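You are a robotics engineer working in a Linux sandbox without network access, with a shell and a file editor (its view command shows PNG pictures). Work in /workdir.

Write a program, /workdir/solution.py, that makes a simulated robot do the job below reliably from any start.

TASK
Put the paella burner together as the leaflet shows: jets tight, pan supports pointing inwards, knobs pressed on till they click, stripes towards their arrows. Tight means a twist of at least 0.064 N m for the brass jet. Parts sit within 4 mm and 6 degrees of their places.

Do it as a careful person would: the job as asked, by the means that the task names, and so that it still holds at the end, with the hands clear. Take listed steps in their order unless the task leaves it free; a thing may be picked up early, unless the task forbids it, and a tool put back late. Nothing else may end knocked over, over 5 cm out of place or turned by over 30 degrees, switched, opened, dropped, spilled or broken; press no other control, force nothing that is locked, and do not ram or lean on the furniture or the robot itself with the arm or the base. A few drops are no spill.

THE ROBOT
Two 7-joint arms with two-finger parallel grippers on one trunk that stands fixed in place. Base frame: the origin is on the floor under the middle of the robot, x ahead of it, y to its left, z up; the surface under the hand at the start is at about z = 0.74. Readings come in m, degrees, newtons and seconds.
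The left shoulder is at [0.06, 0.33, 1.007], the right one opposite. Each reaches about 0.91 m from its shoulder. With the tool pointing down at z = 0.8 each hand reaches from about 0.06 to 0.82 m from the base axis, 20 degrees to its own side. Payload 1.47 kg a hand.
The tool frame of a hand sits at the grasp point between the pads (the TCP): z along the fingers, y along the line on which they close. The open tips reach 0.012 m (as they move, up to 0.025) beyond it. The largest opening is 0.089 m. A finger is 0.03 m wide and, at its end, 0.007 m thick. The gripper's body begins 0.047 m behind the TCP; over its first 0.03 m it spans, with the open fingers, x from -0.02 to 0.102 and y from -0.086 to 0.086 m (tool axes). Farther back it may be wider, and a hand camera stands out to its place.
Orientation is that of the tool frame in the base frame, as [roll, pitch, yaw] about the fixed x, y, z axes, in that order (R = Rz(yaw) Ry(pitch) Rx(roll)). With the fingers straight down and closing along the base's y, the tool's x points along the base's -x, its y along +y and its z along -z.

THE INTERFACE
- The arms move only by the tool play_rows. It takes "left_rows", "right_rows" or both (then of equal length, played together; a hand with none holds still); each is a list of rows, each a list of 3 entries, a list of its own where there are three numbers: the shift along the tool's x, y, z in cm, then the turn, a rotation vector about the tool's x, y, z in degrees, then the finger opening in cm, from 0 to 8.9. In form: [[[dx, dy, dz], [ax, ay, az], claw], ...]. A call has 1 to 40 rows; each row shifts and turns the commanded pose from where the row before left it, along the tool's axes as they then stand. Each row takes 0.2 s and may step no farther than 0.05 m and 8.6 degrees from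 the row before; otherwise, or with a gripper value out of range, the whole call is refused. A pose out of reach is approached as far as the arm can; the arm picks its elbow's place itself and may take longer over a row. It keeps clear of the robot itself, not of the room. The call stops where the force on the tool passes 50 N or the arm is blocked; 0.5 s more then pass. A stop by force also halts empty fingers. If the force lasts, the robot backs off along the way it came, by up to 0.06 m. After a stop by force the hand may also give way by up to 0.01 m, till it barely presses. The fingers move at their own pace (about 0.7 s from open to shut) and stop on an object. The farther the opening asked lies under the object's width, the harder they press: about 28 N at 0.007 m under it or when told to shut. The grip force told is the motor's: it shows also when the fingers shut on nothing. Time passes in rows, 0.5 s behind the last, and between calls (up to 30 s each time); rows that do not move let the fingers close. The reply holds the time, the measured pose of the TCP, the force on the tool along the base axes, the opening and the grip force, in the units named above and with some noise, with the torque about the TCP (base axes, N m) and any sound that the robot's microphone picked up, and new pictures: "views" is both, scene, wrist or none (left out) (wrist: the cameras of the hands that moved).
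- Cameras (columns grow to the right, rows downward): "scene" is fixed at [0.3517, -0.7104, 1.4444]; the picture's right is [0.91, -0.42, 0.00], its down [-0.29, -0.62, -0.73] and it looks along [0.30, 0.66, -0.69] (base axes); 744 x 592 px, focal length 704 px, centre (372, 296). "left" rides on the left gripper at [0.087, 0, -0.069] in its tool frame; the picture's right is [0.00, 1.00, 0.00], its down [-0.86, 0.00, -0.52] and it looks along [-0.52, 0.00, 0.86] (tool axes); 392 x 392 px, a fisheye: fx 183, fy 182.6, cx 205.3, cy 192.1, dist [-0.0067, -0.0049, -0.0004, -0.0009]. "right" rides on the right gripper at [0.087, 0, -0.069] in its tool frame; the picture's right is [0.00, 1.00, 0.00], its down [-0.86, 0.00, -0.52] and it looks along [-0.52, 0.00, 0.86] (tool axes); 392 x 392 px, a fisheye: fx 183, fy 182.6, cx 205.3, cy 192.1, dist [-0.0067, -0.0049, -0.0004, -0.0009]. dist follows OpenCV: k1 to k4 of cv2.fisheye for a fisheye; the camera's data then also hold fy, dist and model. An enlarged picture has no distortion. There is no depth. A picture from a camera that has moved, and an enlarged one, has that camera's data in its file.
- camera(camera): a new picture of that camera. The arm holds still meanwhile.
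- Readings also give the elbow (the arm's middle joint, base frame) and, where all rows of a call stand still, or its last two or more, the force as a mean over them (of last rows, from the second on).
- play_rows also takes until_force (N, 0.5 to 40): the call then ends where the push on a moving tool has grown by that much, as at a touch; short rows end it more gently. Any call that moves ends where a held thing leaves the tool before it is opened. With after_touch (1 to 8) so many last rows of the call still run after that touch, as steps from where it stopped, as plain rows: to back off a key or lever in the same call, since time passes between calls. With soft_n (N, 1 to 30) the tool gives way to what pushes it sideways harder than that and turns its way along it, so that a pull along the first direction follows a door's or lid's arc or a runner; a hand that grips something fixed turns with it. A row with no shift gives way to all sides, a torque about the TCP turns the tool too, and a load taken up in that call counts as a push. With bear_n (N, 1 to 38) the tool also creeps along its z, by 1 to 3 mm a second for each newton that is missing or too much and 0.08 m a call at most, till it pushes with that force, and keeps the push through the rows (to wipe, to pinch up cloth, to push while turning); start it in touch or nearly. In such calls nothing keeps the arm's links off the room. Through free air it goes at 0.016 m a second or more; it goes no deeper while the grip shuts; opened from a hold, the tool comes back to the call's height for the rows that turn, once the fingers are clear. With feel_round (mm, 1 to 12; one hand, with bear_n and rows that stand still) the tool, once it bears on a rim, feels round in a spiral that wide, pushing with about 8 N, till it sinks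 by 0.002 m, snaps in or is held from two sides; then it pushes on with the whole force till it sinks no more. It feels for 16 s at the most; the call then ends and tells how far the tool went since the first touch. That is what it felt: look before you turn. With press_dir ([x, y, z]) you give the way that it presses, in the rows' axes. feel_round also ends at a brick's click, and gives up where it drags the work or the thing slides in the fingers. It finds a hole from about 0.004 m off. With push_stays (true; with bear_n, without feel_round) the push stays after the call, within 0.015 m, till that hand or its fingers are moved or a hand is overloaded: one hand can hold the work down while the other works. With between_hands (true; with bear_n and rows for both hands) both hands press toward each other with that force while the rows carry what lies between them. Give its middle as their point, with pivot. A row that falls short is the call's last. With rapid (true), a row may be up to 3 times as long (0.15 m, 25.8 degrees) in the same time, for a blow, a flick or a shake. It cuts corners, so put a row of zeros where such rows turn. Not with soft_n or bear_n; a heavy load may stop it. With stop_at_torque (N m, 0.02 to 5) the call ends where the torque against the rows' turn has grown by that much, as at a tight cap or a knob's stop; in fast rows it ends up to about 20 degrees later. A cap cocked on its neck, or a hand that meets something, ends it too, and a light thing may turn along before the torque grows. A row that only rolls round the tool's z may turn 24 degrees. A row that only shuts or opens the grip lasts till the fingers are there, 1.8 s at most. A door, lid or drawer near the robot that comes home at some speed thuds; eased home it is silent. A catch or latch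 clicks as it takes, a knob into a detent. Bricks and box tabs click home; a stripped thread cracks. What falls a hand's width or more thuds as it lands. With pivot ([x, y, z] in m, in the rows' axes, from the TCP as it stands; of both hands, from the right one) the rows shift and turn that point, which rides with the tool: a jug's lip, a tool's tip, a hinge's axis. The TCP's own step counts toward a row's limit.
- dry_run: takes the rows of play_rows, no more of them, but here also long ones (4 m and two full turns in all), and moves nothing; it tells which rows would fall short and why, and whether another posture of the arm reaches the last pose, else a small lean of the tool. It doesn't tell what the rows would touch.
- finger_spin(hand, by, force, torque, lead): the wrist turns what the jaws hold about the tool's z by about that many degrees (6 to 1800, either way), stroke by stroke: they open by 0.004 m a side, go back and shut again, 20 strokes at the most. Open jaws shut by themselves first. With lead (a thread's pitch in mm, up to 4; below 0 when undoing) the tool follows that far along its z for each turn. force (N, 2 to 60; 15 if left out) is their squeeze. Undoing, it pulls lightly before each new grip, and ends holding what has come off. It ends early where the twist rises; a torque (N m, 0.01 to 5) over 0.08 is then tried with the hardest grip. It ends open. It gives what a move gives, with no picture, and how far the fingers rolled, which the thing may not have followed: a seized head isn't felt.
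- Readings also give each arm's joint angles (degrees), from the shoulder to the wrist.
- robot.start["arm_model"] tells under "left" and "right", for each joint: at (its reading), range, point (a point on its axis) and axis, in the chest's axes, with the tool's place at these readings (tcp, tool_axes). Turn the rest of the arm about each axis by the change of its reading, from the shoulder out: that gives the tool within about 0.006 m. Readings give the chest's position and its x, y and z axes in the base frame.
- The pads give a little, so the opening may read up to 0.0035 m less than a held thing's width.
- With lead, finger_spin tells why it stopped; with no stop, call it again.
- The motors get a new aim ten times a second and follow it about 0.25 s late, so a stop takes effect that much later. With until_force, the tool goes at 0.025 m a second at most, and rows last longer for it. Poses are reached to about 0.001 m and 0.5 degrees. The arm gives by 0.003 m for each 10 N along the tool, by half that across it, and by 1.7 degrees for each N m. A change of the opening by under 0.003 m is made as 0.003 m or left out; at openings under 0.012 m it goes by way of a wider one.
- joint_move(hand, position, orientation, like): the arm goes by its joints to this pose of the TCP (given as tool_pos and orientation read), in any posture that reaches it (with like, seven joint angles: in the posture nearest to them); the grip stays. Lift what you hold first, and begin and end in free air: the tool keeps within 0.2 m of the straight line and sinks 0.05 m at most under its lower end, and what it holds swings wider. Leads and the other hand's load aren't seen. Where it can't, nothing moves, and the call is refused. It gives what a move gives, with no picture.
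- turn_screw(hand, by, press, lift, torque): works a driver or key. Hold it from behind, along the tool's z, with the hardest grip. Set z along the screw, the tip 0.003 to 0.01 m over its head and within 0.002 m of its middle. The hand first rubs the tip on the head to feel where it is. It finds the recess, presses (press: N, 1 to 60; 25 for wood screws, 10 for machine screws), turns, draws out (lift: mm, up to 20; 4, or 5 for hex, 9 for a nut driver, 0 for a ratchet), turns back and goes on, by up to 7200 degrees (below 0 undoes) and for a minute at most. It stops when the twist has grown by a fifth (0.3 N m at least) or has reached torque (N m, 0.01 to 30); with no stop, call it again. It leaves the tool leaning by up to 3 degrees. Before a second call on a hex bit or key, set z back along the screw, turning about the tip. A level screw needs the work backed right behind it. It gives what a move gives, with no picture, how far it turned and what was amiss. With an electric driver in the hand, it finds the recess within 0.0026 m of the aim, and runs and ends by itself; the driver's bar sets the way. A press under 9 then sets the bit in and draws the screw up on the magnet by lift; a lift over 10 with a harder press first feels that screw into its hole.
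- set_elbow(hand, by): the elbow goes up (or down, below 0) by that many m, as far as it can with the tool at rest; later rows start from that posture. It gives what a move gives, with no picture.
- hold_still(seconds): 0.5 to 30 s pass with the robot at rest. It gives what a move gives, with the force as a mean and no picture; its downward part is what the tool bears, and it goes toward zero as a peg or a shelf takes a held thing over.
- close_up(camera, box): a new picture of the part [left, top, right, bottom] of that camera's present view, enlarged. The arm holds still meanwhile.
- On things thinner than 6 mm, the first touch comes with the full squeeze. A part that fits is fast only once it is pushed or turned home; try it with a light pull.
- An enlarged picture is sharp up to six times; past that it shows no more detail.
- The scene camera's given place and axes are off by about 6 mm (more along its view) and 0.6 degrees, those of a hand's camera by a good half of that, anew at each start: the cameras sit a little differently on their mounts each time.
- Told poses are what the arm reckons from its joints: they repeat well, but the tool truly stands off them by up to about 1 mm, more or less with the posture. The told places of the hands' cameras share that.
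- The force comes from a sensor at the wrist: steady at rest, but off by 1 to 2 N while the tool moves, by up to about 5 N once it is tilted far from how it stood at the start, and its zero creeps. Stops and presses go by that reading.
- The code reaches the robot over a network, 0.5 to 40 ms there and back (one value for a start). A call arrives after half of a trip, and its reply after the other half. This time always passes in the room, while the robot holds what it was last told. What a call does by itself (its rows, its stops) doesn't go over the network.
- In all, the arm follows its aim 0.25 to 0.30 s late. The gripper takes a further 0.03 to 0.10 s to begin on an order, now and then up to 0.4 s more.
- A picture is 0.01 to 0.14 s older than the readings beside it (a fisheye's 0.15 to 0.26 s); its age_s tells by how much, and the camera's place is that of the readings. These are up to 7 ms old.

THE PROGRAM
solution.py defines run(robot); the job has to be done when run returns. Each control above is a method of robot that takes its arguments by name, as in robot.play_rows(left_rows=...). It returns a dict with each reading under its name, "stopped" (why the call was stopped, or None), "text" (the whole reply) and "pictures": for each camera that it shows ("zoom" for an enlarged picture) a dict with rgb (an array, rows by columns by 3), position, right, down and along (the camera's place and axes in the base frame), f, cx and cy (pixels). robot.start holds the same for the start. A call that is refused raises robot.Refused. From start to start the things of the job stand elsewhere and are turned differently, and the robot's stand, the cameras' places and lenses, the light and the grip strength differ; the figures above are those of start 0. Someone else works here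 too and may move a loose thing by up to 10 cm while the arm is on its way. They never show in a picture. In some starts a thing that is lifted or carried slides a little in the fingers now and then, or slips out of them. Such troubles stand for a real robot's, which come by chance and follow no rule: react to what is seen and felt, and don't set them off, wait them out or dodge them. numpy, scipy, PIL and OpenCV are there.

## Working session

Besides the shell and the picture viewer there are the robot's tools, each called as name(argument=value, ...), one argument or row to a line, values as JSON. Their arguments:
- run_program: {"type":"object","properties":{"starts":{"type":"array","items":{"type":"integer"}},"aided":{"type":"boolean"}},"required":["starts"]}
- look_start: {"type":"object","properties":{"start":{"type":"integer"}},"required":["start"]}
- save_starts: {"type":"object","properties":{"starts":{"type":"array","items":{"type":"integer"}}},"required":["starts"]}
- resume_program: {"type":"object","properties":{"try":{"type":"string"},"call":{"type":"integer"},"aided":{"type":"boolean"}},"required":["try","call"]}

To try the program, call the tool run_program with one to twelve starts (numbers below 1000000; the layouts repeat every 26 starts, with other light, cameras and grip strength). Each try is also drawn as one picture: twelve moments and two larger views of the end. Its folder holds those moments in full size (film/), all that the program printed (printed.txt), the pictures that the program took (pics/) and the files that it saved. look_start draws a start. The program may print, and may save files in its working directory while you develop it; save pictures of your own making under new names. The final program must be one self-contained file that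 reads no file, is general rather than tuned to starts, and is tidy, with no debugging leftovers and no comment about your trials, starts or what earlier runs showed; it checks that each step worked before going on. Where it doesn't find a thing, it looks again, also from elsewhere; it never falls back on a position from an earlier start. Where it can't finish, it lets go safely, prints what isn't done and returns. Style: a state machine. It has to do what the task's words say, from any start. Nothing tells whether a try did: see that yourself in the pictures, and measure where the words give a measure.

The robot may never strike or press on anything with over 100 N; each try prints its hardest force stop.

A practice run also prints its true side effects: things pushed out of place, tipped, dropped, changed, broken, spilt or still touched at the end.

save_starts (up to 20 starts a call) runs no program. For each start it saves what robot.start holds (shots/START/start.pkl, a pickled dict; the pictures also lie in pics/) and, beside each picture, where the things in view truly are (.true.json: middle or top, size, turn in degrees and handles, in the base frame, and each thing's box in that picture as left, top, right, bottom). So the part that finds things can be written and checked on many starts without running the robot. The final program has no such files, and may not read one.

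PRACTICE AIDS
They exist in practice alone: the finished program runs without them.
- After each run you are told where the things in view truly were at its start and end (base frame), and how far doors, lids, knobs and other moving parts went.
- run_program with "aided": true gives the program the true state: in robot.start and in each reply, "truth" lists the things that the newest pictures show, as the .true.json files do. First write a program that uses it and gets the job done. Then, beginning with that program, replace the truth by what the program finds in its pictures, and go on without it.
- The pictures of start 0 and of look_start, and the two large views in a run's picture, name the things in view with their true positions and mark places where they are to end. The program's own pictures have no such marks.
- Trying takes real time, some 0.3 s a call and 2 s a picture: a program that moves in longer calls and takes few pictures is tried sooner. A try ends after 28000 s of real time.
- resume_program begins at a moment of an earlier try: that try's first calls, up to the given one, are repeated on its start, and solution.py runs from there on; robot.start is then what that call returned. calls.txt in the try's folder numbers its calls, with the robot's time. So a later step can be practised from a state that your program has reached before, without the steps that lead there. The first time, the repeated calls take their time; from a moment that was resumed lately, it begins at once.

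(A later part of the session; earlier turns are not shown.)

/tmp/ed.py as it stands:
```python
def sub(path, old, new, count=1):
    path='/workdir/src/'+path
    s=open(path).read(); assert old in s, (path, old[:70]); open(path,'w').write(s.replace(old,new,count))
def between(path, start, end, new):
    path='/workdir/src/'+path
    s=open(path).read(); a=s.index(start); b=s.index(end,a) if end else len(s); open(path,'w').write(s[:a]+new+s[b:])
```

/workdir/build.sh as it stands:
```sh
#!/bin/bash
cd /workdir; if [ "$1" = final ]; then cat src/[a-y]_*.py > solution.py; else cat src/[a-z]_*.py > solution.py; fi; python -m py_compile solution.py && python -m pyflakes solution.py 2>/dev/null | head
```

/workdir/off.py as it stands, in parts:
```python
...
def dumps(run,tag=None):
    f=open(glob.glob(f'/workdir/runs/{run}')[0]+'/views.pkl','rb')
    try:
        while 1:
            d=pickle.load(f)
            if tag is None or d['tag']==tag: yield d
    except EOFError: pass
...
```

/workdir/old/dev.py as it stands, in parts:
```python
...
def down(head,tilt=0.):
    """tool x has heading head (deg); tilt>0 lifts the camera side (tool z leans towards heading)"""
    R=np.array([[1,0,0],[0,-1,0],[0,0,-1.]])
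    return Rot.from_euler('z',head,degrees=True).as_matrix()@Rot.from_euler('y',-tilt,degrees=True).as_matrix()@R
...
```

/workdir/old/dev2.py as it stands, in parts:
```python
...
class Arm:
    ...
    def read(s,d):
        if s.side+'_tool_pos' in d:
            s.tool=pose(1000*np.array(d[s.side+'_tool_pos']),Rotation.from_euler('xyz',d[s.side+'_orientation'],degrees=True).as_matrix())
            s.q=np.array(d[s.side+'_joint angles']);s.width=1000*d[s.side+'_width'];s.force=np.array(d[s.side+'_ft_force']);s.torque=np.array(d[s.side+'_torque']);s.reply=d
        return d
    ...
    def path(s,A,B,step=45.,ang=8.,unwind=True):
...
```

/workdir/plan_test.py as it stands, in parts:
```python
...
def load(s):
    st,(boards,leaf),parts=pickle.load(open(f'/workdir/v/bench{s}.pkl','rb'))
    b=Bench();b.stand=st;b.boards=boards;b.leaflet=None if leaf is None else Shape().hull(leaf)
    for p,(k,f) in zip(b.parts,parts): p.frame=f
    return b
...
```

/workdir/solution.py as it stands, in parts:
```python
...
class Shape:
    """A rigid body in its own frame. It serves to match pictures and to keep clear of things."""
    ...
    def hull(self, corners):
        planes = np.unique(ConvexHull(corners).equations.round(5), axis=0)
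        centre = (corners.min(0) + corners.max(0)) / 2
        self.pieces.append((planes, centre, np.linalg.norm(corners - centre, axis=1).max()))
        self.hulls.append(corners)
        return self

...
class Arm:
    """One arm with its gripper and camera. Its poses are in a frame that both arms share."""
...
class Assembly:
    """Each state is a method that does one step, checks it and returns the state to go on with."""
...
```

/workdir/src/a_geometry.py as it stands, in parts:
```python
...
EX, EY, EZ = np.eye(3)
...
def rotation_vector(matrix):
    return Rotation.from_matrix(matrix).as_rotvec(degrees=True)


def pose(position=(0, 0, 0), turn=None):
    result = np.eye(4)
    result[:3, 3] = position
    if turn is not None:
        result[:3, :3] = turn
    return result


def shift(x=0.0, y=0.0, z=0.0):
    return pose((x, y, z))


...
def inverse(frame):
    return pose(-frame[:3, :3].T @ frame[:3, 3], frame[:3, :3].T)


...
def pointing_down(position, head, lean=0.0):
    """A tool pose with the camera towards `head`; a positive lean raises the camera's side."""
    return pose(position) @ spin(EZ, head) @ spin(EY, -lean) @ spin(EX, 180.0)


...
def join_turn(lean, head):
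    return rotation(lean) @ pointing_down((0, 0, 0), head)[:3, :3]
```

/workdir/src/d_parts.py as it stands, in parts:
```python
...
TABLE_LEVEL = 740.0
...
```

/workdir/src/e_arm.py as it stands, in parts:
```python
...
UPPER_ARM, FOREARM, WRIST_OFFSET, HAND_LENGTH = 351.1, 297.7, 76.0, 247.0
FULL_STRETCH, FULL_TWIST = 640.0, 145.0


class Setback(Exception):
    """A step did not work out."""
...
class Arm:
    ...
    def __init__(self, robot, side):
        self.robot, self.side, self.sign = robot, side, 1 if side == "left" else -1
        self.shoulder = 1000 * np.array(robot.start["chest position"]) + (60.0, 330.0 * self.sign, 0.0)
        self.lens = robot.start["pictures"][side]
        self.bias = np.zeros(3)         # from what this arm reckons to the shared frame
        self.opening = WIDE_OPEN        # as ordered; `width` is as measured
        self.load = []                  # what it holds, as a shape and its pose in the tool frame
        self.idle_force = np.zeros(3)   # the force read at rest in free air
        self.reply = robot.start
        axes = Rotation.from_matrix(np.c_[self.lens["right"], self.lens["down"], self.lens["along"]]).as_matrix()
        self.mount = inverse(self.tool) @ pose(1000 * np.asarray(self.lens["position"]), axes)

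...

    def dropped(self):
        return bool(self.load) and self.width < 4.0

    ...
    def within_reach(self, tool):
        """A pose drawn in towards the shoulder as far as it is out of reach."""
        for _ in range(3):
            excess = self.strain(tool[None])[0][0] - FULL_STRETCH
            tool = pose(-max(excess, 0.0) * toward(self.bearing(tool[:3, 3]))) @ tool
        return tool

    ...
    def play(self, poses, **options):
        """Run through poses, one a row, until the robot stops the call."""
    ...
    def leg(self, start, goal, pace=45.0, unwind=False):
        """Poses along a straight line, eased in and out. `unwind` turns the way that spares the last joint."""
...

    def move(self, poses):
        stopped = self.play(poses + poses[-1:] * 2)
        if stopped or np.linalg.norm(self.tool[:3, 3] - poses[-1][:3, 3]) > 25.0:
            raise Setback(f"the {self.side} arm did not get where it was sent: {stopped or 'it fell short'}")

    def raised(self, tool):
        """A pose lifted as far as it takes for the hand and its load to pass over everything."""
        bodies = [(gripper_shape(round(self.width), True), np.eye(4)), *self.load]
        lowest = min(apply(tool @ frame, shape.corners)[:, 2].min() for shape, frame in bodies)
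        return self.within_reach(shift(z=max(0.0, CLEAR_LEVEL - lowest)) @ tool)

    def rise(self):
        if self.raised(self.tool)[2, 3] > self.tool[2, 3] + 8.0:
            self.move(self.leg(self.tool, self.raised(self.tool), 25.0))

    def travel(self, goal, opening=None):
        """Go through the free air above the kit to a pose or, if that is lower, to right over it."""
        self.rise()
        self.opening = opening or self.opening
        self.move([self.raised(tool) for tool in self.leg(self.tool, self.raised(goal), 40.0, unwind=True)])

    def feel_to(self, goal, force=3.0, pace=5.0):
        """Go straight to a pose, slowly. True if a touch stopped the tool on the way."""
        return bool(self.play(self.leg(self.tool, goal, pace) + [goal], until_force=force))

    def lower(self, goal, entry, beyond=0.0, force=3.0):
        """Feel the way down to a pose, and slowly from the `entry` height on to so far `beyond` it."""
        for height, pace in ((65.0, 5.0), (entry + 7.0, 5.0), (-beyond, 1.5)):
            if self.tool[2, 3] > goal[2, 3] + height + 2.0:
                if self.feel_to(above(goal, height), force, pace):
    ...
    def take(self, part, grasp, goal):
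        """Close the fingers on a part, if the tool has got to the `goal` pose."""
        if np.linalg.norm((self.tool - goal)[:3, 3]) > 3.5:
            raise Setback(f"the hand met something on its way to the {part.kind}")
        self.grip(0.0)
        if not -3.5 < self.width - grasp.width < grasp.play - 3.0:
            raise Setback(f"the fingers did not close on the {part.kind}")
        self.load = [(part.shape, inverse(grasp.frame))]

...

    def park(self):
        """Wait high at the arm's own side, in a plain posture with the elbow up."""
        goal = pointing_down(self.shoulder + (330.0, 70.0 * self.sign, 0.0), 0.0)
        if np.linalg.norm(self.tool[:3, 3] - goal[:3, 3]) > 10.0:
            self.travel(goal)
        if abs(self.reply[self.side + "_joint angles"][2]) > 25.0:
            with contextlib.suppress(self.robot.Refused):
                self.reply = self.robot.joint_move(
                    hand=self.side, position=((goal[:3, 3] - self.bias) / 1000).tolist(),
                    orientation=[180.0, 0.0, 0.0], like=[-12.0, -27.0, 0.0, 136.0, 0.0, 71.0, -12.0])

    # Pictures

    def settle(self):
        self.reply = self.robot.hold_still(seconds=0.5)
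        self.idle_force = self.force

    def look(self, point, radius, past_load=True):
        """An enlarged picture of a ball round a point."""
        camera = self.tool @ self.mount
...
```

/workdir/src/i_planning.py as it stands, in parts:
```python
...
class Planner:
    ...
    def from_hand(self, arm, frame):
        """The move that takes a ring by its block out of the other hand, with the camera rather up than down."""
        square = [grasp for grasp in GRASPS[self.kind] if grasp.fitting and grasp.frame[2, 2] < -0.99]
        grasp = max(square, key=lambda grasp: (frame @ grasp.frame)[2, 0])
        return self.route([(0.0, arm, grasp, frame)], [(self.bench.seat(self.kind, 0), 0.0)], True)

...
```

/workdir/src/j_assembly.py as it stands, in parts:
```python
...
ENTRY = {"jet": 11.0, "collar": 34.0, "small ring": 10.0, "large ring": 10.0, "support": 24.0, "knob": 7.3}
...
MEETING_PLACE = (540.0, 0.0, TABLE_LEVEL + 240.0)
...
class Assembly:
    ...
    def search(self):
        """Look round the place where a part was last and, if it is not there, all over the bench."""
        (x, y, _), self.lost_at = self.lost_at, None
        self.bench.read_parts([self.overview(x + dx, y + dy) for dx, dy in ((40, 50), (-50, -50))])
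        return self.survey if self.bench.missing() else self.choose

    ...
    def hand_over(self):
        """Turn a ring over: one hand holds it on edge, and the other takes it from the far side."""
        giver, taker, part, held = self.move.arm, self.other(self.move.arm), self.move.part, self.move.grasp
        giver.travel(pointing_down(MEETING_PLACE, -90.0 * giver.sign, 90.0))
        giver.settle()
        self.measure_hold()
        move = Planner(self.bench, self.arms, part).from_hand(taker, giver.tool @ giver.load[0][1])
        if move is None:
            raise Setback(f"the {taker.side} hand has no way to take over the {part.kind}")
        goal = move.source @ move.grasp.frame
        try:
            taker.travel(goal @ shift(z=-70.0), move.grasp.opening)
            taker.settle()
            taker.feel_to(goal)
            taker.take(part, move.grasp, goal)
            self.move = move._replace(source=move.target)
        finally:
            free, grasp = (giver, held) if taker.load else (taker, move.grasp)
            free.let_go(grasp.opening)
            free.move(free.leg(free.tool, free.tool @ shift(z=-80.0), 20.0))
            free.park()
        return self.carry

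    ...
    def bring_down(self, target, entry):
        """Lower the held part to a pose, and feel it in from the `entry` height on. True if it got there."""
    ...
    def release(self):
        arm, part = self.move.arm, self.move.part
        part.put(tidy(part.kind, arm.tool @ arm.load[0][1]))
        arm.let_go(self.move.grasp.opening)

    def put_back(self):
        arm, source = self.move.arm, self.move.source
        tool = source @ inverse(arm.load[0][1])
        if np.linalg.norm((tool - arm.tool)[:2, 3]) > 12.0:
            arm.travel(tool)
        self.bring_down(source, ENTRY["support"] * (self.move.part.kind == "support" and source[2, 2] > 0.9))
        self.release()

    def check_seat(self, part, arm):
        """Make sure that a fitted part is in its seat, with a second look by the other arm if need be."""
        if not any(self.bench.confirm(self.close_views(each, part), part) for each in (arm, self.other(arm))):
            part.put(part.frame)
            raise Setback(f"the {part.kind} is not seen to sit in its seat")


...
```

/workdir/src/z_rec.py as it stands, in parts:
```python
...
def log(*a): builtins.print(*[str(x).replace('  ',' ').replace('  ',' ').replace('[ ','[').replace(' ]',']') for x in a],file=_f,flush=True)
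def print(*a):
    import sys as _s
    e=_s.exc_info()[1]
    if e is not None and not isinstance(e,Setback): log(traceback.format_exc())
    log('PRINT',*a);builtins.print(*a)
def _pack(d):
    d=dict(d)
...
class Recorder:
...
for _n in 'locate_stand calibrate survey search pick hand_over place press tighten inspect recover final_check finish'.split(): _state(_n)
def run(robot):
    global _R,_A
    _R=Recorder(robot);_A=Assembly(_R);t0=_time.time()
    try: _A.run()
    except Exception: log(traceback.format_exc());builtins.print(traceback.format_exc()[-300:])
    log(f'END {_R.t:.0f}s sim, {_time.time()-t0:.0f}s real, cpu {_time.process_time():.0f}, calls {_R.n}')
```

View /workdir/runs/023_start18/film.png

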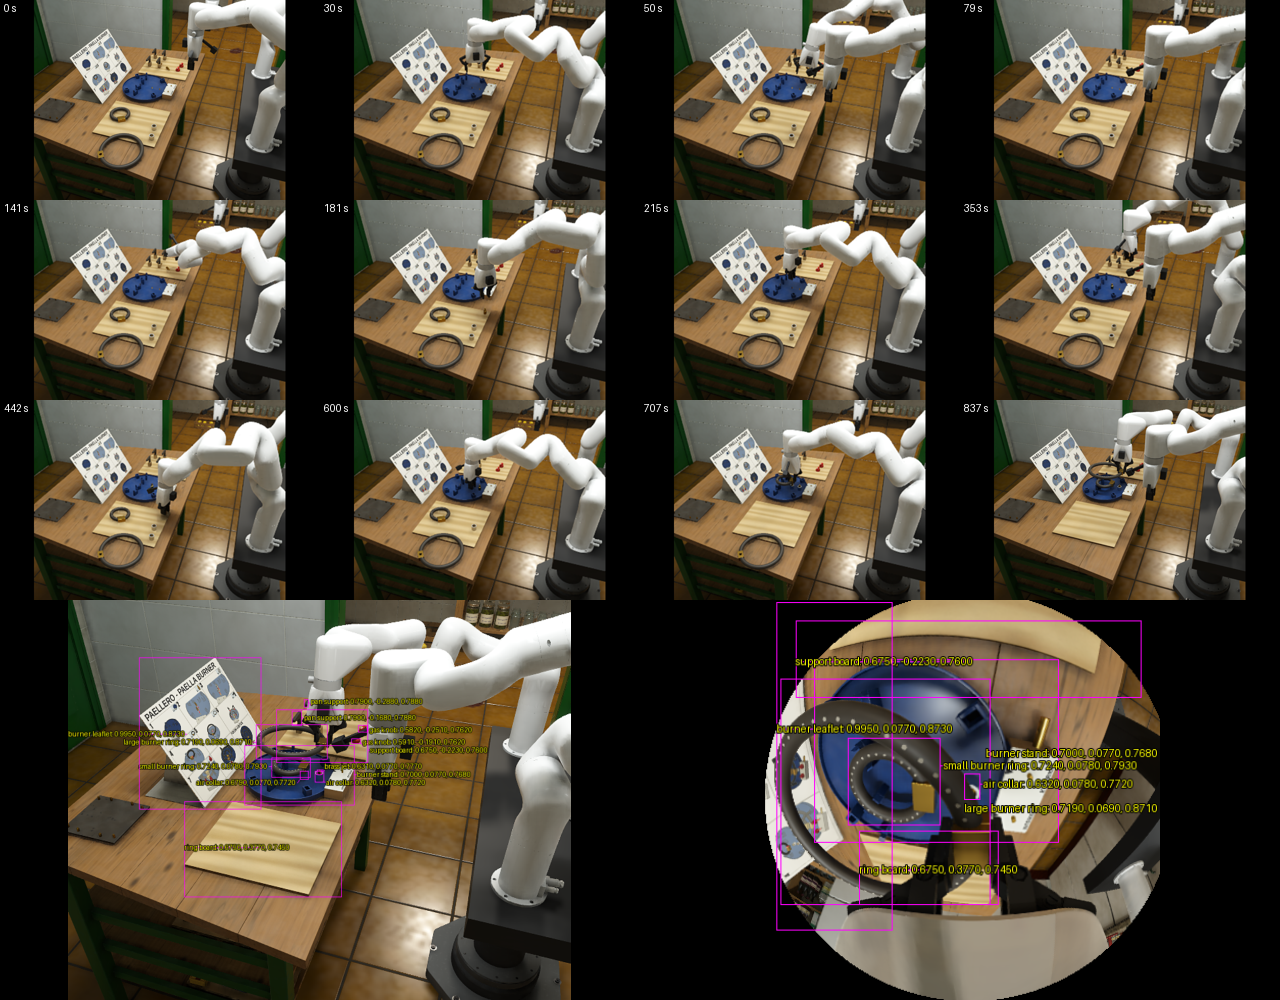

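```bash
cd /workdir; grep -E "^=|STUDY|PARTS|HOLD|LEVEL|SEATED|END|PRINT" runs/023_start1/log.txt | sed -E 's/ nominal:.*TRUTH/ T/; s/agree/a/' | cut -c1-150 | head -120 | awk 'NR<=12 || /PICK|^= |END|PRINT/'; python - <<'EOF'
import re,glob,numpy as np
Q=[]
for f in glob.glob('/workdir/runs/02[12]_*/log.txt')+['/workdir/runs/023_start1/log.txt']:
    for i,l in enumerate(open(f)):
        m=re.search(r' q \[([^]]*)\]',l)
        if m and i>6: Q.append([int(x) for x in m.group(1).split()])
Q=np.array(Q);print(len(Q));print(np.percentile(Q,[0,0.5,50,99.5,100],axis=0).round())
EOF
```

```text
= locate_stand
= calibrate
= survey
 PARTS je[784 -131 748] je[517 -257 758] co[578 270 762] co[571 419 762] sm[725 300 759] la[737 300 758] su[721 -275 802] su[722 -395 802] su[792 -275
 STUDY jet [519.1 -255.7 757.8] t90 h-151 TRUTH d[-0.1 -0.3 0.2] t90 y-61.0 moved [-0.6 -0.3 0.] like 0.94
== 138s PICK jet right g8 cost 2.9 fits False -> [541.6 -212.6 757.8] t90 h120
 HOLD d [-0.1 -0. -1.6] r [0. 0.6 -0.] a [0.93, 96.0] T d[0.1 -0.7 0.6] t90 y-151.0
 LEVEL [0.2 0. -0.9]
 STUDY jet [541.9 -212.7 757.8] t90 h119 TRUTH d[0.1 -0.3 0.2] t90 y-151.0 moved [-0.3 0.1 -0.9] like 0.9
== 198s PICK jet left g4 cost 1.9 fits False -> [549.5 313.2 767.] t0 h18
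 HOLD d [-0.4 -0. -1.1] r [0. -0.7 -0.] a [0.86, 130.0] T d[-1.3 -0.9 0.1] t1 y8.0
 LEVEL [0.3 0.3 -0.2]
== 250s PICK jet left g0 cost 0.3 fits True -> [675.8 -11.7 777.] t0 h-31
= tighten
= survey
== 548s PICK support right g3 cost 3.2 fits False -> [619.9 -110.7 798.] t0 h44
== 652s PICK support right g15 cost 3.3 fits False -> [622.3 88.7 798.] t0 h-46
== 776s PICK support right g43 cost 6.3 fits False -> [542.2 -300.7 754.7] t90 h-120
== 823s PICK jet right g6 cost 2.3 fits False -> [542.9 -432.8 767.] t0 h-45
== 874s PICK jet right g0 cost 0.0 fits True -> [628.8 -11.1 777.] t0 h29
= tighten
== 1011s PICK collar left g1 cost 0.1 fits True -> [675.8 -11.7 772.] t0 h-16
== 1070s PICK collar left g0 cost 0.2 fits True -> [628.8 -11.1 772.] t0 h-31
== 1132s PICK small ring left g46 cost 2.1 fits False -> [600.9 183.5 759.] t0 h-27
== 1183s PICK small ring right g3 cost 0.2 fits True -> [720.8 -12.2 793.] t0 h-1
== 1238s PICK large ring left g8 cost 0.7 fits True -> [720.8 -12.2 793.] t0 h-1
== 1295s PICK support left g23 cost 0.4 fits True -> [787.3 52.7 798.] t0 h44
== 1369s PICK support right g17 cost 0.4 fits True -> [785.7 -78.8 798.] t0 h-46
== 1429s PICK support left g16 cost 0.3 fits True -> [655.8 54.3 798.] t0 h134
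== 1498s PICK support right g43 cost 1.9 fits True -> [654.2 -77.2 798.] t0 h-136
== 1561s PICK knob right g2 cost 0.1 fits True -> [568.2 21.6 790.2] t0 h-1
= press
== 1616s PICK knob right g6 cost 0.6 fits True -> [567.4 -42.4 790.2] t0 h-1
= press
= final_check
= finish
PRINT The burner is put together.
END 1697s sim, 1764s real, cpu 469, calls 677
4863
[[-140.  -67. -129.   38. -152.  -55. -161.]
 [ -82.  -49. -101.   45. -135.  -43. -121.]
 [   5.   38.   13.   89.   -9.   56.    6.]
 [  90.   69.   77.  145.   37.   98.  145.]
 [ 161.   84.  142.  159.   70.  103.  164.]]
```

```bash
cd /workdir; python - <<'EOF'
import re,glob,numpy as np
for f in sorted(glob.glob('/workdir/runs/02[12]_*/log.txt'))+['/workdir/runs/023_start1/log.txt']:
    bad={'l':False,'r':False};last={};ctx='';out=[]
    for i,l in enumerate(open(f)):
        if l.startswith('='): ctx=l.strip()[:42]
        m=re.search(r'#(\d+) \d+s (\w) \w+ .*?(\[[^]]*\]) q \[([^]]*)\]',l)
        if m:
            q=[int(x) for x in m.group(4).split()];s=m.group(2)
            if abs(q[2])>60 and not bad[s] and i>6: out.append(f"   {ctx} #{m.group(1)} {s} {last.get(s)} -> {q}")
            bad[s]=abs(q[2])>60;last[s]=q
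    print(f[14:-8],len(out));print('\n'.join(out[:2])) if out else 0
EOF
```

```text
021_start16 2
   == 111s PICK jet left g4 cost 2.1 fits Fal #66 l [24, 38, 27, 82, -18, 64, -30] -> [-19, 60, 62, 95, 11, 49, -99]
   == 111s PICK jet left g4 cost 2.1 fits Fal #72 l [-17, 66, 58, 93, 9, 46, -103] -> [-19, 60, 62, 94, 11, 50, -98]
021_start2 1
   == 110s PICK jet right g4 cost 1.8 fits Fa #66 r [-14, 40, 37, 84, -25, 65, -46] -> [-60, 58, 70, 126, -5, -4, -66]
021_start25 2
   == 264s PICK jet right g4 cost 1.5 fits Fa #153 r [54, 33, -13, 120, -31, -36, 23] -> [-39, 41, 68, 103, -26, 94, 28]
   = set_down #160 r [-34, 50, 60, 107, -33, 83, 30] -> [-39, 40, 68, 103, -25, 93, 27]
021_start4 2
   = calibrate #32 r [-8, 35, 48, 99, -30, 60, -2] -> [-13, 49, 62, 88, -45, 71, -90]
   = survey #41 r [-66, -22, 57, 126, 24, 57, -20] -> [-54, 25, 64, 97, -27, 61, 16]
022_start0 0
022_start14 3
   == 118s PICK jet right g4 cost 2.2 fits Fa #67 r [-22, 33, 42, 96, -25, 61, -44] -> [-70, 59, 74, 130, 0, 7, -77]
   == 398s PICK jet left g4 cost 1.5 fits Fal #164 l [25, 36, 11, 94, -134, 11, 132] -> [-64, 54, 61, 77, -22, 95, 51]
022_start17 1
   == 788s PICK collar left g5 cost 1.0 fits  #301 l [2, 29, 0, 92, 0, 59, 60] -> [-65, 36, 72, 133, 40, -14, -77]
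022_start21 2
   = search #129 r [-35, -29, 19, 136, 10, 72, -21] -> [-38, 1, 63, 134, -2, 45, 61]
   = search #155 l [23, 58, 58, 66, -47, 79, 1] -> [-117, 55, 128, 132, -41, 90, 27]
022_start22 3
   = calibrate #32 r [-10, 33, 49, 102, -29, 58, -2] -> [-15, 47, 63, 93, -44, 69, -90]
   = survey #41 r [-66, -26, 55, 127, 28, 60, -25] -> [-126, -23, 114, 99, 26, 61, -19]
022_start3 7
   = calibrate #32 r [10, 46, 48, 81, -36, 68, -1] -> [9, 59, 61, 69, -49, 78, -93]
   = survey #41 r [-46, -28, 56, 128, 25, 58, -2] -> [-107, -21, 112, 102, 20, 59, 0]
022_start5 6
   = calibrate #32 r [-10, 33, 57, 107, -33, 58, 1] -> [-13, 48, 68, 97, -47, 69, -87]
   == 175s PICK jet left g4 cost 1.8 fits Fal #92 l [16, 37, 26, 82, -17, 64, -31] -> [-30, 49, 63, 132, -1, -23, -52]
022_start6 1
   = survey #41 r [-39, -27, 51, 130, 22, 58, 1] -> [-45, 17, 66, 104, -22, 59, 29]
022_start7 1
   == 167s PICK jet right g4 cost 1.7 fits Fa #108 r [-29, 14, 45, 119, -12, 52, 68] -> [-43, 20, 61, 118, -22, 55, -24]
022_start9 3
   == 492s PICK jet left g4 cost 1.5 fits Fal #207 l [-30, 46, 44, 75, -37, 103, -9] -> [-74, 28, 69, 116, -31, 57, -39]
   == 729s PICK collar left g4 cost 0.8 fits  #268 l [-3, 28, 3, 94, -1, 58, 41] -> [-78, 65, 86, 134, 48, -28, -109]
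023_start1 2
   == 198s PICK jet left g4 cost 1.9 fits Fal #123 l [-41, 13, 45, 120, -12, 52, 49] -> [-56, 18, 62, 120, -20, 53, -45]
   = finish #676 r [-5, 52, 46, 79, -60, 32, -87] -> [-140, 38, 139, 135, -25, 77, 12]
```

```bash
cd /workdir; cat > /tmp/e3.py <<'EOF'
import sys; sys.path.insert(0,'/tmp')
from ed import *
between('e_arm.py','    def move(self, poses):','    def raised(','''    def move(self, poses):
        """Run through poses in free air. True if the arm could follow them."""
        if self.play(poses + poses[-1:] * 2):
            raise Setback(f"the {self.side} arm was stopped on its way")
        return self.is_at(poses[-1], 15.0, 6.0)

''')
sub('e_arm.py','''    def dropped(self):''','''    def is_at(self, goal, distance, angle):
        error = inverse(goal) @ self.tool
        return np.linalg.norm(error[:3, 3]) < distance and np.linalg.norm(rotation_vector(error[:3, :3])) < angle

    def dropped(self):''')
between('e_arm.py','    def travel(self','    def feel_to(','''    def travel(self, goal, opening=None):
        """Go through the free air above the kit to a pose or, if that is lower, to right over it."""
        def arrives():
            return self.move([self.raised(tool) for tool in self.leg(self.tool, self.raised(goal), 40.0, unwind=True)])

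        self.rise()
        self.opening = opening or self.opening
        if not arrives():
            self.move(self.leg(self.tool, self.within_reach(shift(z=60.0) @ self.tool)))
            self.straighten()
            if not arrives():
                raise Setback(f"the {self.side} arm does not get where it is sent")

''')
between('e_arm.py','    def park(self):','    # Pictures','''    def straighten(self):
        """Go by the joints to the waiting place, into a plain posture with the elbow up."""
        self.reply = self.robot.joint_move(hand=self.side, position=((self.waiting_place - self.bias) / 1000).tolist(),
                                           orientation=[180.0, 0.0, 0.0], like=PLAIN_POSTURE)

    def park(self):
        """Wait high at the arm's own side."""
        if np.linalg.norm(self.tool[:3, 3] - self.waiting_place) > 15.0:
            self.travel(pointing_down(self.waiting_place, 0.0))
        if abs(self.reply[self.side + "_joint angles"][2]) > 25.0:
            with contextlib.suppress(self.robot.Refused):
                self.straighten()

''')
sub('e_arm.py','''        self.lens = robot''','''        self.waiting_place = self.shoulder + (330.0, 70.0 * self.sign, 0.0)
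        self.lens = robot''')
sub('e_arm.py','''FULL_STRETCH, FULL_TWIST = 640.0, 145.0
''','''FULL_STRETCH, FULL_TWIST = 640.0, 145.0
PLAIN_POSTURE = [-12.0, -27.0, 0.0, 136.0, 0.0, 71.0, -12.0]
''')
sub('e_arm.py','''        if np.linalg.norm((self.tool - goal)[:3, 3]) > 3.5:''','''        if not self.is_at(goal, 3.5, 4.0):''')
sub('j_assembly.py','''giver.travel(pointing_down(MEETING_PLACE, -90.0 * giver.sign, 90.0))''','''giver.travel(pose(MEETING_PLACE, join_turn(-90.0 * giver.sign * EX, 0.0)))''')
sub('i_planning.py','''with the camera rather up than down."""''','''with the camera to the front."""''')
sub('i_planning.py','(frame @ grasp.frame)[2, 0])','(frame @ grasp.frame)[0, 0])')
between('j_assembly.py','    def put_back(self):','    def check_seat','''    def put_back(self):
        """Set the held part down where it came from or, if that has failed, right under the hand."""
        arm, source = self.move.arm, self.move.source
        self.move = self.move._replace(source=None)
        if source is None:
            arm.feel_to(shift(z=TABLE_LEVEL - arm.tool[2, 3]) @ arm.tool, force=5.0)
        else:
            tool = source @ inverse(arm.load[0][1])
            if not arm.is_at(shift(z=(arm.tool - tool)[2, 3]) @ tool, 12.0, 6.0):
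                arm.travel(tool)
            self.bring_down(source, ENTRY["support"] * (self.move.part.kind == "support" and source[2, 2] > 0.9))
        self.release()

''')
EOF
python /tmp/e3.py; ./build.sh; python -c "
from off import *
print(join_turn(-90*EX,0).round(2), join_turn(90*EX,0).round(2))"; grep -n "large" runs/023_start18/log.txt | head -3 | cut -c1-200; sed -n '283,294p' runs/023_start18/calls.txt | cut -c1-100; grep -n "SEATED" runs/023_start18/log.txt | tail -1 | cut -c1-60;  grep -B3 -A6 "SEATED True small" runs/023_start18/log.txt | cut -c1-60
```

```text
[[ 1.  0.  0.]
 [ 0.  0. -1.]
 [ 0.  1.  0.]] [[ 1.  0.  0.]
 [ 0. -0.  1.]
 [ 0. -1. -0.]]
219: STUDY large ring [647.3 578.2 754.6] t178 h-144 TRUTH d[-0.3 0.8 1.4] t177 y-54.0 moved [0.4 -0.6 -1.9] like 0.81
220:== 734s PICK large ring left g92 cost 0.3 fits False -> None
542:PRINT Not fitted: 1 x large ring, 4 x support, 2 x knob.
283 722.5 s play_rows
284 723.5 s hold_still
285 723.5 s close_up
286 727.9 s play_rows
287 728.9 s hold_still
288 728.9 s close_up
289 733.4 s play_rows
290 734.4 s hold_still
291 734.4 s close_up
292 740.6 s play_rows
293 743.6 s play_rows
294 746.1 s play_rows
216: SEATED True small ring [722.9 76.5 793.] t0 h0 TRUTH d[
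 #279 714s l play6  [677.9 76.8 880.6] q [28 47 -10 63 8 72 
 #280 717s l play11  [702.9 98. 942.3] q [21 35 -2 76 2 58 5
 #283 722s l play18  [695.6 75.4 944.1] q [9 36 19 75 -13 58
 SEATED True small ring [722.9 76.5 793.] t0 h0 TRUTH d[1.1 
 #286 728s l play16  [641.3 565.1 951.1] q [-19 22 -4 94 2 5
 #289 733s l play19  [627.6 604. 950.] q [-10 35 -23 74 14 7
 STUDY large ring [647.3 578.2 754.6] t178 h-144 TRUTH d[-0.
== 734s PICK large ring left g92 cost 0.3 fits False -> None
 #292 741s l play20  [661.2 671.2 879.3] q [-31 54 1 51 2 76
 #293 744s l play12 until=3.0 [660.7 671.3 835.5] q [-31 55 
```

```bash
cd /workdir; cat > /tmp/e4.py <<'EOF'
import sys; sys.path.insert(0,'/tmp')
from ed import *
between('z_rec.py','def run(robot):',None,'''_s=open('states.pkl','wb')
def _snap(A):
    b=A.bench
    pickle.dump(dict(n=_R.n,arms=[(a.mount,a.bias,a.opening,a.lens['rgb'].shape) for a in A.arms],lens=[{k:v for k,v in a.lens.items() if k!='rgb'} for a in A.arms],stand=b.stand,boards=b.boards,leaflet=b.leaflet and b.leaflet.corners,
        parts=[(p.frame,p.seat,p.sure,[a.side for a in p.studied_by]) for p in b.parts],start={k:v for k,v in _R.start.items() if k not in('pictures','truth','text','arm_model')}),_s);_s.flush()
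_choose=Assembly.choose
def _ch(A): _snap(A);return _choose(A)
Assembly.choose=_ch
_RESUME=None
_DROPS=None
def _resumed(R):
    import base64
    d=pickle.loads(base64.b64decode(_RESUME));now=R.start
    R.start={**d['start'],'pictures':{s:{**l,'rgb':np.zeros(a[3],np.uint8)} for s,l,a in zip(('left','right'),d['lens'],d['arms'])}}
    A=Assembly(R);b=A.bench;A.stand_known=True
    for a,(m,bi,o,_) in zip(A.arms,d['arms']): a.mount,a.bias,a.opening,a.reply=m,bi,o,now
    b.stand,b.boards,b.leaflet=d['stand'],d['boards'],None if d['leaflet'] is None else Shape().hull(d['leaflet'])
    for p,(f,seat,sure,st) in zip(b.parts,d['parts']): p.frame,p.seat,p.sure,p.studied_by=f,seat,sure,[a for a in A.arms if a.side in st]
    A.locate_stand=A.choose
    return A
_play=Arm.play
def _dropping(arm,poses,**o):
    m=_A.move
    if _DROPS and arm.load and not o and len(poses)>9 and m.source is not None and np.linalg.norm((poses[-1]-poses[0])[:2,3])>120 and _left.get(m.part.kind,0)>0 and _rng.random()<0.6:
        _left[m.part.kind]-=1;k=int(_rng.integers(2,min(len(poses)-4,36)));ps=poses[:k+2];log('FORCED DROP',m.part.kind,ps[k][:3,3])
        steps=[inverse(a)@b for a,b in zip([arm.tool,*ps],ps)]
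        rows=[[(s[:3,3]/10).tolist(),rotation_vector(s[:3,:3]).tolist(),0.0 if i<k-1 else min(8.8,arm.width/10+1.2)] for i,s in enumerate(steps)]
        arm.reply=arm.robot.play_rows(**{arm.side+'_rows':rows});return _play(arm,[arm.tool])
    return _play(arm,poses,**o)
Arm.play=_dropping
def run(robot):
    global _R,_A,_rng,_left
    _R=Recorder(robot);_A=_resumed(_R) if _RESUME else Assembly(_R);t0=_time.time()
    _left=dict(_DROPS or {});_rng=np.random.default_rng(int(abs(robot.start['left_tool_pos'][0]*1e5+robot.start['right_tool_pos'][1]*1e6)))
    try: _A.run()
    except Exception: log(traceback.format_exc());builtins.print(traceback.format_exc()[-300:])
    log(f'END {_R.t:.0f}s sim, {_time.time()-t0:.0f}s real, cpu {_time.process_time():.0f}, calls {_R.n}')
''')
sub('z_rec.py',"    import sys as _s\n    e=_s.exc_info()[1]","    import sys as _y\n    e=_y.exc_info()[1]")
sub('z_rec.py',"log('PRINT',*a);builtins.print(*a)","log('PRINT',*a)\n    if _A.setbacks<4 or 'Setback' not in a[0]: builtins.print(*a)")
EOF
python /tmp/e4.py; cat > dev.py <<'EOF'
"""dev.py [resume RUN N] [drops "{...}"]: build the dev solution with options."""
import sys,subprocess,pickle,base64,glob
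subprocess.run(['/workdir/build.sh']);s=open('/workdir/solution.py').read();a=sys.argv[1:]
while a:
    if a[0]=='resume':
        f=open(glob.glob('/workdir/runs/'+a[1])[0]+'/states.pkl','rb');L=[]
        try:
            while 1: L.append(pickle.load(f))
        except EOFError: pass
        d=[d for d in L if d['n']<=int(a[2])][-1];print('resume at call',d['n'])
        s=s.replace('_RESUME=None',f'_RESUME={base64.b64encode(pickle.dumps(d))!r}');a=a[3:]
    else: s=s.replace('_DROPS=None','_DROPS='+a[1]);a=a[2:]
open('/workdir/solution.py','w').write(s)
EOF
cat > sum.sh <<'EOF'
#!/bin/bash
# sum.sh RUNPREFIX: one line a start
for d in runs/$1*; do echo "${d#runs/} picks $(grep -c '^== ' $d/log.txt) surveys $(grep -c '^= survey' $d/log.txt) searches $(grep -c '^= search' $d/log.txt) $(grep '^END' $d/log.txt | cut -c5-) | $(grep '^PRINT' $d/log.txt | sed 's/PRINT //; s/Setback: the //' | cut -c1-60 | uniq -c | sed -E 's/^ +//' | head -8 | tr '\n' ' ')"; done
EOF
chmod +x sum.sh; python dev.py
```

```text
(no output)
```

run_program(
  starts=[18,8,10,11,12,13,15,19,20,23,24,14],
  aided=true,
)

```text
start 18: the program ran to its end; ended at 1581 s after 624 calls; force stops 0; side effects: none; picture: runs/024_start18/film.png
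truly, at the start (base frame, m): burner stand middle [0.7, 0.077, 0.768], turned -90.0 degrees; air collar middle [0.544, 0.466, 0.762], turned 59.0 degrees; large burner ring middle [0.647, 0.579, 0.756], turned -54.0 degrees; air collar middle [0.555, 0.4, 0.762], turned -55.0 degrees; small burner ring middle [0.759, 0.353, 0.759], turned -146.0 degrees; pan support middle [0.79, -0.168, 0.788], turned -90.0 degrees; pan support middle [0.72, -0.168, 0.788], turned -90.0 degrees; pan support middle [0.79, -0.288, 0.788], turned -90.0 degrees; pan support middle [0.72, -0.288, 0.788], turned -90.0 degrees; brass jet middle [0.657, -0.183, 0.758], turned 135.0 degrees; gas knob middle [0.591, -0.191, 0.762], turned -9.0 degrees; brass jet middle [0.733, -0.233, 0.758], turned -6.0 degrees; gas knob middle [0.582, -0.251, 0.762], turned -18.0 degrees; support board middle [0.675, -0.223, 0.76], turned -90.0 degrees; ring board middle [0.675, 0.377, 0.745], turned -90.0 degrees
truly, at the end (base frame, m): burner stand middle [0.7, 0.077, 0.768], turned -90.0 degrees; air collar middle [0.678, 0.077, 0.772], turned 29.0 degrees; large burner ring middle [0.724, 0.079, 0.793], turned -89.0 degrees; air collar middle [0.631, 0.077, 0.772], turned -82.0 degrees; small burner ring middle [0.724, 0.079, 0.793], turned -89.0 degrees; pan support middle [0.658, 0.012, 0.797], turned -135.0 degrees; pan support middle [0.658, 0.142, 0.797], turned 135.0 degrees; pan support middle [0.788, 0.012, 0.798], turned -45.0 degrees; pan support middle [0.788, 0.142, 0.797], turned 45.0 degrees; brass jet middle [0.678, 0.077, 0.777], turned -25.0 degrees; gas knob middle [0.57, 0.045, 0.79], turned -90.0 degrees; brass jet middle [0.631, 0.077, 0.777], turned -59.0 degrees; gas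 knob middle [0.57, 0.109, 0.79], turned -90.0 degrees; ring board middle [0.675, 0.377, 0.745], turned -90.0 degrees; support board middle [0.674, -0.222, 0.76], turned -90.0 degrees
Setback: the part slipped out of the left hand.
The burner is put together.

start 8: the program ran to its end; ended at 1398 s after 581 calls; force stops 0; side effects: none; picture: runs/024_start8/film.png
truly, at the start (base frame, m): burner stand middle [0.566, 0.082, 0.768], turned -92.0 degrees; air collar middle [0.455, 0.468, 0.762], turned 68.0 degrees; large burner ring middle [0.617, 0.401, 0.759], turned 176.0 degrees; air collar middle [0.445, 0.537, 0.751], turned 9.0 degrees; small burner ring middle [0.618, 0.377, 0.759], turned -90.0 degrees; pan support middle [0.706, -0.17, 0.788], turned -81.0 degrees; pan support middle [0.637, -0.181, 0.788], turned -81.0 degrees; pan support middle [0.725, -0.289, 0.788], turned -81.0 degrees; pan support middle [0.655, -0.299, 0.788], turned -81.0 degrees; brass jet middle [0.605, -0.222, 0.758], turned 109.0 degrees; gas knob middle [0.552, -0.255, 0.762], turned -109.0 degrees; brass jet middle [0.685, -0.242, 0.758], turned -60.0 degrees; gas knob middle [0.478, -0.269, 0.762], turned -4.0 degrees; ring board middle [0.575, 0.377, 0.745], turned -90.0 degrees
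truly, at the end (base frame, m): burner stand middle [0.565, 0.082, 0.768], turned -92.0 degrees; air collar middle [0.544, 0.083, 0.772], turned 45.0 degrees; large burner ring middle [0.589, 0.081, 0.793], turned -92.0 degrees; air collar middle [0.497, 0.086, 0.772], turned -114.0 degrees; small burner ring middle [0.589, 0.08, 0.793], turned -93.0 degrees; pan support middle [0.65, 0.013, 0.797], turned -47.0 degrees; pan support middle [0.526, 0.149, 0.797], turned 133.0 degrees; pan support middle [0.52, 0.02, 0.797], turned -137.0 degrees; pan support middle [0.656, 0.143, 0.797], turned 43.0 degrees; brass jet middle [0.543, 0.083, 0.777], turned -120.0 degrees; gas knob middle [0.437, 0.12, 0.79], turned -92.0 degrees; gas knob middle [0.434, 0.056, 0.79], turned -92.0 degrees; ring board middle [0.575, 0.377, 0.745], turned -90.0 degrees; support board middle [0.601, -0.241, 0.76], turned -81.0 degrees
Setback: the fingers did not close on the collar.
The burner is put together.

start 10: the program did not end by itself; ended at 174 s after 92 calls; force stops 0; side effects: none; picture: runs/024_start10/film.png
truly, at the start (base frame, m): burner stand middle [0.686, 0.121, 0.768], turned -90.0 degrees; air collar middle [0.503, 0.538, 0.751], turned 67.0 degrees; large burner ring middle [0.736, 0.451, 0.759], turned -161.0 degrees; air collar middle [0.537, 0.464, 0.762], turned -50.0 degrees; small burner ring middle [0.75, 0.459, 0.759], turned -105.0 degrees; pan support middle [0.791, -0.127, 0.788], turned -93.0 degrees; pan support middle [0.721, -0.123, 0.788], turned -93.0 degrees; pan support middle [0.784, -0.247, 0.788], turned -93.0 degrees; pan support middle [0.714, -0.243, 0.788], turned -93.0 degrees; brass jet middle [0.601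, -0.182, 0.758], turned -68.0 degrees; gas knob middle [0.686, -0.131, 0.762], turned -8.0 degrees; brass jet middle [0.646, -0.132, 0.758], turned 22.0 degrees; gas knob middle [0.651, -0.238, 0.762], turned -133.0 degrees
truly, at the end (base frame, m): burner stand middle [0.686, 0.121, 0.768], turned -90.0 degrees; air collar middle [0.503, 0.538, 0.751], turned 67.0 degrees; large burner ring middle [0.736, 0.451, 0.759], turned -161.0 degrees; air collar middle [0.537, 0.464, 0.762], turned -50.0 degrees; small burner ring middle [0.75, 0.459, 0.759], turned -105.0 degrees; pan support middle [0.791, -0.127, 0.788], turned -93.0 degrees; pan support middle [0.721, -0.123, 0.788], turned -93.0 degrees; pan support middle [0.784, -0.247, 0.788], turned -93.0 degrees; pan support middle [0.714, -0.243, 0.788], turned -93.0 degrees; brass jet middle [0.541, -0.1, 0.767], turned -33.0 degrees; gas knob middle [0.686, -0.131, 0.762], turned -8.0 degrees; brass jet middle [0.647, -0.134, 0.758], turned -67.0 degrees; gas knob middle [0.651, -0.238, 0.762], turned -133.0 degrees; support board middle [0.673, -0.175, 0.76], turned -93.0 degrees; ring board middle [0.685, 0.433, 0.745], turned -95.0 degrees

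start 11: the program ran to its end; ended at 1375 s after 559 calls; force stops 0; side effects: none; picture: runs/024_start11/film.png
truly, at the start (base frame, m): burner stand middle [0.713, -0.023, 0.768], turned -93.0 degrees; air collar middle [0.537, 0.443, 0.751], turned -8.0 degrees; large burner ring middle [0.717, 0.279, 0.759], turned -90.0 degrees; air collar middle [0.562, 0.259, 0.762], turned -179.0 degrees; small burner ring middle [0.718, 0.279, 0.759], turned -90.0 degrees; pan support middle [0.796, -0.275, 0.788], turned -92.0 degrees; pan support middle [0.726, -0.273, 0.788], turned -92.0 degrees; pan support middle [0.792, -0.395, 0.788], turned -92.0 degrees; pan support middle [0.722, -0.393, 0.788], turned -92.0 degrees; brass jet middle [0.678, -0.306, 0.758], turned -160.0 degrees; gas knob middle [0.533, -0.277, 0.762], turned 164.0 degrees; brass jet middle [0.569, -0.325, 0.758], turned 111.0 degrees; gas knob middle [0.52, -0.381, 0.762], turned 135.0 degrees; ring board middle [0.675, 0.279, 0.745], turned -90.0 degrees; support board middle [0.679, -0.327, 0.76], turned -92.0 degrees
truly, at the end (base frame, m): burner stand middle [0.713, -0.023, 0.768], turned -93.0 degrees; air collar middle [0.644, -0.019, 0.772], turned 19.0 degrees; large burner ring middle [0.737, -0.025, 0.793], turned -94.0 degrees; air collar middle [0.691, -0.022, 0.772], turned 163.0 degrees; small burner ring middle [0.737, -0.024, 0.793], turned -92.0 degrees; pan support middle [0.668, -0.086, 0.797], turned -138.0 degrees; pan support middle [0.676, 0.044, 0.797], turned 132.0 degrees; pan support middle [0.798, -0.093, 0.797], turned -48.0 degrees; pan support middle [0.805, 0.036, 0.797], turned 42.0 degrees; brass jet middle [0.692,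 -0.022, 0.777], turned -3.0 degrees; gas knob middle [0.586, 0.016, 0.79], turned -94.0 degrees; brass jet middle [0.645, -0.019, 0.777], turned 5.0 degrees; gas knob middle [0.582, -0.047, 0.79], turned -94.0 degrees; support board middle [0.679, -0.326, 0.76], turned -92.0 degrees; ring board middle [0.675, 0.279, 0.745], turned -90.0 degrees
Setback: the fingers did not close on the collar.
The burner is put together.

start 12: the program ran to its end; ended at 1486 s after 586 calls; force stops 0; side effects: none; picture: runs/024_start12/film.png
truly, at the start (base frame, m): burner stand middle [0.654, 0.078, 0.768], turned -89.0 degrees; air collar middle [0.497, 0.424, 0.762], turned -80.0 degrees; large burner ring middle [0.68, 0.421, 0.759], turned -27.0 degrees; air collar middle [0.446, 0.331, 0.751], turned -73.0 degrees; small burner ring middle [0.665, 0.407, 0.759], turned -80.0 degrees; pan support middle [0.73, -0.186, 0.788], turned -89.0 degrees; pan support middle [0.66, -0.187, 0.788], turned -89.0 degrees; pan support middle [0.731, -0.306, 0.788], turned -89.0 degrees; pan support middle [0.661, -0.307, 0.788], turned -89.0 degrees; brass jet middle [0.475, -0.229, 0.758], turned -103.0 degrees; gas knob middle [0.514, -0.179, 0.762], turned 59.0 degrees; brass jet middle [0.63, -0.182, 0.758], turned 88.0 degrees; gas knob middle [0.587, -0.207, 0.762], turned -55.0 degrees; support board middle [0.615, -0.242, 0.76], turned -89.0 degrees; ring board middle [0.623, 0.4, 0.745], turned -80.0 degrees
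truly, at the end (base frame, m): burner stand middle [0.654, 0.078, 0.768], turned -89.0 degrees; air collar middle [0.631, 0.077, 0.772], turned 160.0 degrees; large burner ring middle [0.677, 0.078, 0.793], turned -90.0 degrees; air collar middle [0.585, 0.077, 0.772], turned 83.0 degrees; small burner ring middle [0.677, 0.077, 0.793], turned -89.0 degrees; pan support middle [0.612, 0.013, 0.797], turned -134.0 degrees; pan support middle [0.611, 0.143, 0.797], turned 136.0 degrees; pan support middle [0.742, 0.014, 0.797], turned -44.0 degrees; pan support middle [0.741, 0.144, 0.797], turned 46.0 degrees; brass jet middle [0.632, 0.078, 0.777], turned 26.0 degrees; gas knob middle [0.524, 0.045, 0.79], turned -89.0 degrees; brass jet middle [0.585, 0.077, 0.777], turned 4.0 degrees; gas knob middle [0.523, 0.109, 0.79], turned -89.0 degrees; ring board middle [0.623, 0.4, 0.745], turned -80.0 degrees; support board middle [0.615, -0.24, 0.76], turned -89.0 degrees
The burner is put together.

start 13: the program ran to its end; ended at 1395 s after 540 calls; force stops 0; side effects: none; picture: runs/024_start13/film.png
truly, at the start (base frame, m): burner stand middle [0.611, 0.085, 0.768], turned -90.0 degrees; air collar middle [0.403, 0.403, 0.751], turned 102.0 degrees; large burner ring middle [0.629, 0.394, 0.759], turned -88.0 degrees; air collar middle [0.464, 0.374, 0.762], turned 41.0 degrees; small burner ring middle [0.63, 0.394, 0.759], turned -88.0 degrees; pan support middle [0.709, -0.16, 0.788], turned -89.0 degrees; pan support middle [0.639, -0.161, 0.788], turned -89.0 degrees; pan support middle [0.71, -0.28, 0.788], turned -89.0 degrees; pan support middle [0.64, -0.281, 0.788], turned -89.0 degrees; brass jet middle [0.525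, -0.196, 0.758], turned 92.0 degrees; gas knob middle [0.57, -0.157, 0.762], turned -177.0 degrees; brass jet middle [0.676, -0.251, 0.758], turned -145.0 degrees; gas knob middle [0.502, -0.278, 0.762], turned -159.0 degrees; support board middle [0.594, -0.216, 0.76], turned -89.0 degrees
truly, at the end (base frame, m): burner stand middle [0.611, 0.085, 0.768], turned -90.0 degrees; air collar middle [0.542, 0.085, 0.772], turned -112.0 degrees; large burner ring middle [0.634, 0.085, 0.793], turned -90.0 degrees; air collar middle [0.589, 0.086, 0.772], turned 41.0 degrees; small burner ring middle [0.634, 0.085, 0.793], turned -90.0 degrees; pan support middle [0.569, 0.021, 0.797], turned -135.0 degrees; pan support middle [0.568, 0.15, 0.797], turned 135.0 degrees; pan support middle [0.699, 0.02, 0.797], turned -45.0 degrees; pan support middle [0.699, 0.15, 0.797], turned 45.0 degrees; brass jet middle [0.589, 0.085, 0.777], turned -8.0 degrees; gas knob middle [0.48, 0.117, 0.79], turned -89.0 degrees; brass jet middle [0.542, 0.085, 0.777], turned 38.0 degrees; gas knob middle [0.481, 0.053, 0.79], turned -89.0 degrees; ring board middle [0.587, 0.392, 0.745], turned -88.0 degrees; support board middle [0.594, -0.216, 0.76], turned -89.0 degrees
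The burner is put together.

start 15: the program ran to its end; ended at 1583 s after 626 calls; force stops 0; side effects: none; picture: runs/024_start15/film.png
truly, at the start (base frame, m): burner stand middle [0.661, 0.022, 0.768], turned -93.0 degrees; air collar middle [0.444, 0.37, 0.751], turned -104.0 degrees; large burner ring middle [0.666, 0.359, 0.759], turned -91.0 degrees; air collar middle [0.493, 0.443, 0.762], turned -166.0 degrees; small burner ring middle [0.672, 0.336, 0.759], turned -92.0 degrees; pan support middle [0.706, -0.227, 0.788], turned -89.0 degrees; pan support middle [0.636, -0.228, 0.788], turned -89.0 degrees; pan support middle [0.708, -0.347, 0.788], turned -89.0 degrees; pan support middle [0.638, -0.348, 0.788], turned -89.0 degrees; brass jet middle [0.529, -0.327, 0.758], turned -99.0 degrees; gas knob middle [0.548, -0.256, 0.762], turned -73.0 degrees; brass jet middle [0.751, -0.312, 0.758], turned 6.0 degrees; gas knob middle [0.594, -0.325, 0.762], turned -116.0 degrees; support board middle [0.592, -0.283, 0.76], turned -89.0 degrees; ring board middle [0.63, 0.334, 0.745], turned -94.0 degrees
truly, at the end (base frame, m): burner stand middle [0.661, 0.022, 0.768], turned -93.0 degrees; air collar middle [0.593, 0.025, 0.772], turned 155.0 degrees; large burner ring middle [0.685, 0.02, 0.793], turned -94.0 degrees; air collar middle [0.639, 0.023, 0.772], turned 41.0 degrees; small burner ring middle [0.686, 0.021, 0.793], turned -93.0 degrees; pan support middle [0.746, -0.048, 0.797], turned -48.0 degrees; pan support middle [0.622, 0.089, 0.797], turned 132.0 degrees; pan support middle [0.753, 0.082, 0.797], turned 42.0 degrees; pan support middle [0.616, -0.041, 0.797], turned -138.0 degrees; brass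 jet middle [0.639, 0.023, 0.777], turned -50.0 degrees; gas knob middle [0.53, -0.004, 0.79], turned -93.0 degrees; gas knob middle [0.533, 0.06, 0.79], turned -93.0 degrees; support board middle [0.592, -0.283, 0.76], turned -89.0 degrees; ring board middle [0.63, 0.334, 0.745], turned -94.0 degrees
Setback: the part slipped out of the right hand.
The burner is put together.

start 19: the simulator could not run this start; take another

start 20: the simulator could not run this start; take another

start 23: the program ran to its end; ended at 1324 s after 525 calls; force stops 0; side effects: none; picture: runs/024_start23/film.png
truly, at the start (base frame, m): burner stand middle [0.644, 0.075, 0.768], turned -90.0 degrees; air collar middle [0.506, 0.333, 0.762], turned 152.0 degrees; large burner ring middle [0.655, 0.395, 0.759], turned -85.0 degrees; air collar middle [0.507, 0.516, 0.762], turned 52.0 degrees; small burner ring middle [0.656, 0.395, 0.759], turned -85.0 degrees; pan support middle [0.727, -0.19, 0.788], turned -88.0 degrees; pan support middle [0.657, -0.193, 0.788], turned -88.0 degrees; pan support middle [0.731, -0.31, 0.788], turned -88.0 degrees; pan support middle [0.662, -0.313, 0.788], turned -88.0 degrees; brass jet middle [0.544, -0.189, 0.758], turned 126.0 degrees; gas knob middle [0.61, -0.25, 0.762], turned 146.0 degrees; brass jet middle [0.768, -0.223, 0.758], turned 95.0 degrees; gas knob middle [0.507, -0.223, 0.762], turned -178.0 degrees; ring board middle [0.613, 0.391, 0.745], turned -85.0 degrees
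truly, at the end (base frame, m): burner stand middle [0.644, 0.075, 0.768], turned -90.0 degrees; air collar middle [0.576, 0.074, 0.772], turned 160.0 degrees; large burner ring middle [0.667, 0.075, 0.793], turned -90.0 degrees; air collar middle [0.622, 0.074, 0.772], turned -8.0 degrees; small burner ring middle [0.668, 0.074, 0.793], turned -91.0 degrees; pan support middle [0.602, 0.01, 0.797], turned -135.0 degrees; pan support middle [0.602, 0.14, 0.797], turned 135.0 degrees; pan support middle [0.732, 0.01, 0.797], turned -45.0 degrees; pan support middle [0.732, 0.14, 0.797], turned 45.0 degrees; brass jet middle [0.622, 0.075, 0.777], turned 16.0 degrees; gas knob middle [0.514, 0.042, 0.79], turned -90.0 degrees; brass jet middle [0.575, 0.075, 0.777], turned 36.0 degrees; gas knob middle [0.514, 0.106, 0.79], turned -90.0 degrees; ring board middle [0.613, 0.391, 0.745], turned -85.0 degrees; support board middle [0.614, -0.249, 0.76], turned -88.0 degrees
The burner is put together.

start 24: the simulator could not run this start; take another

start 14: the simulator could not run this start; take another
```

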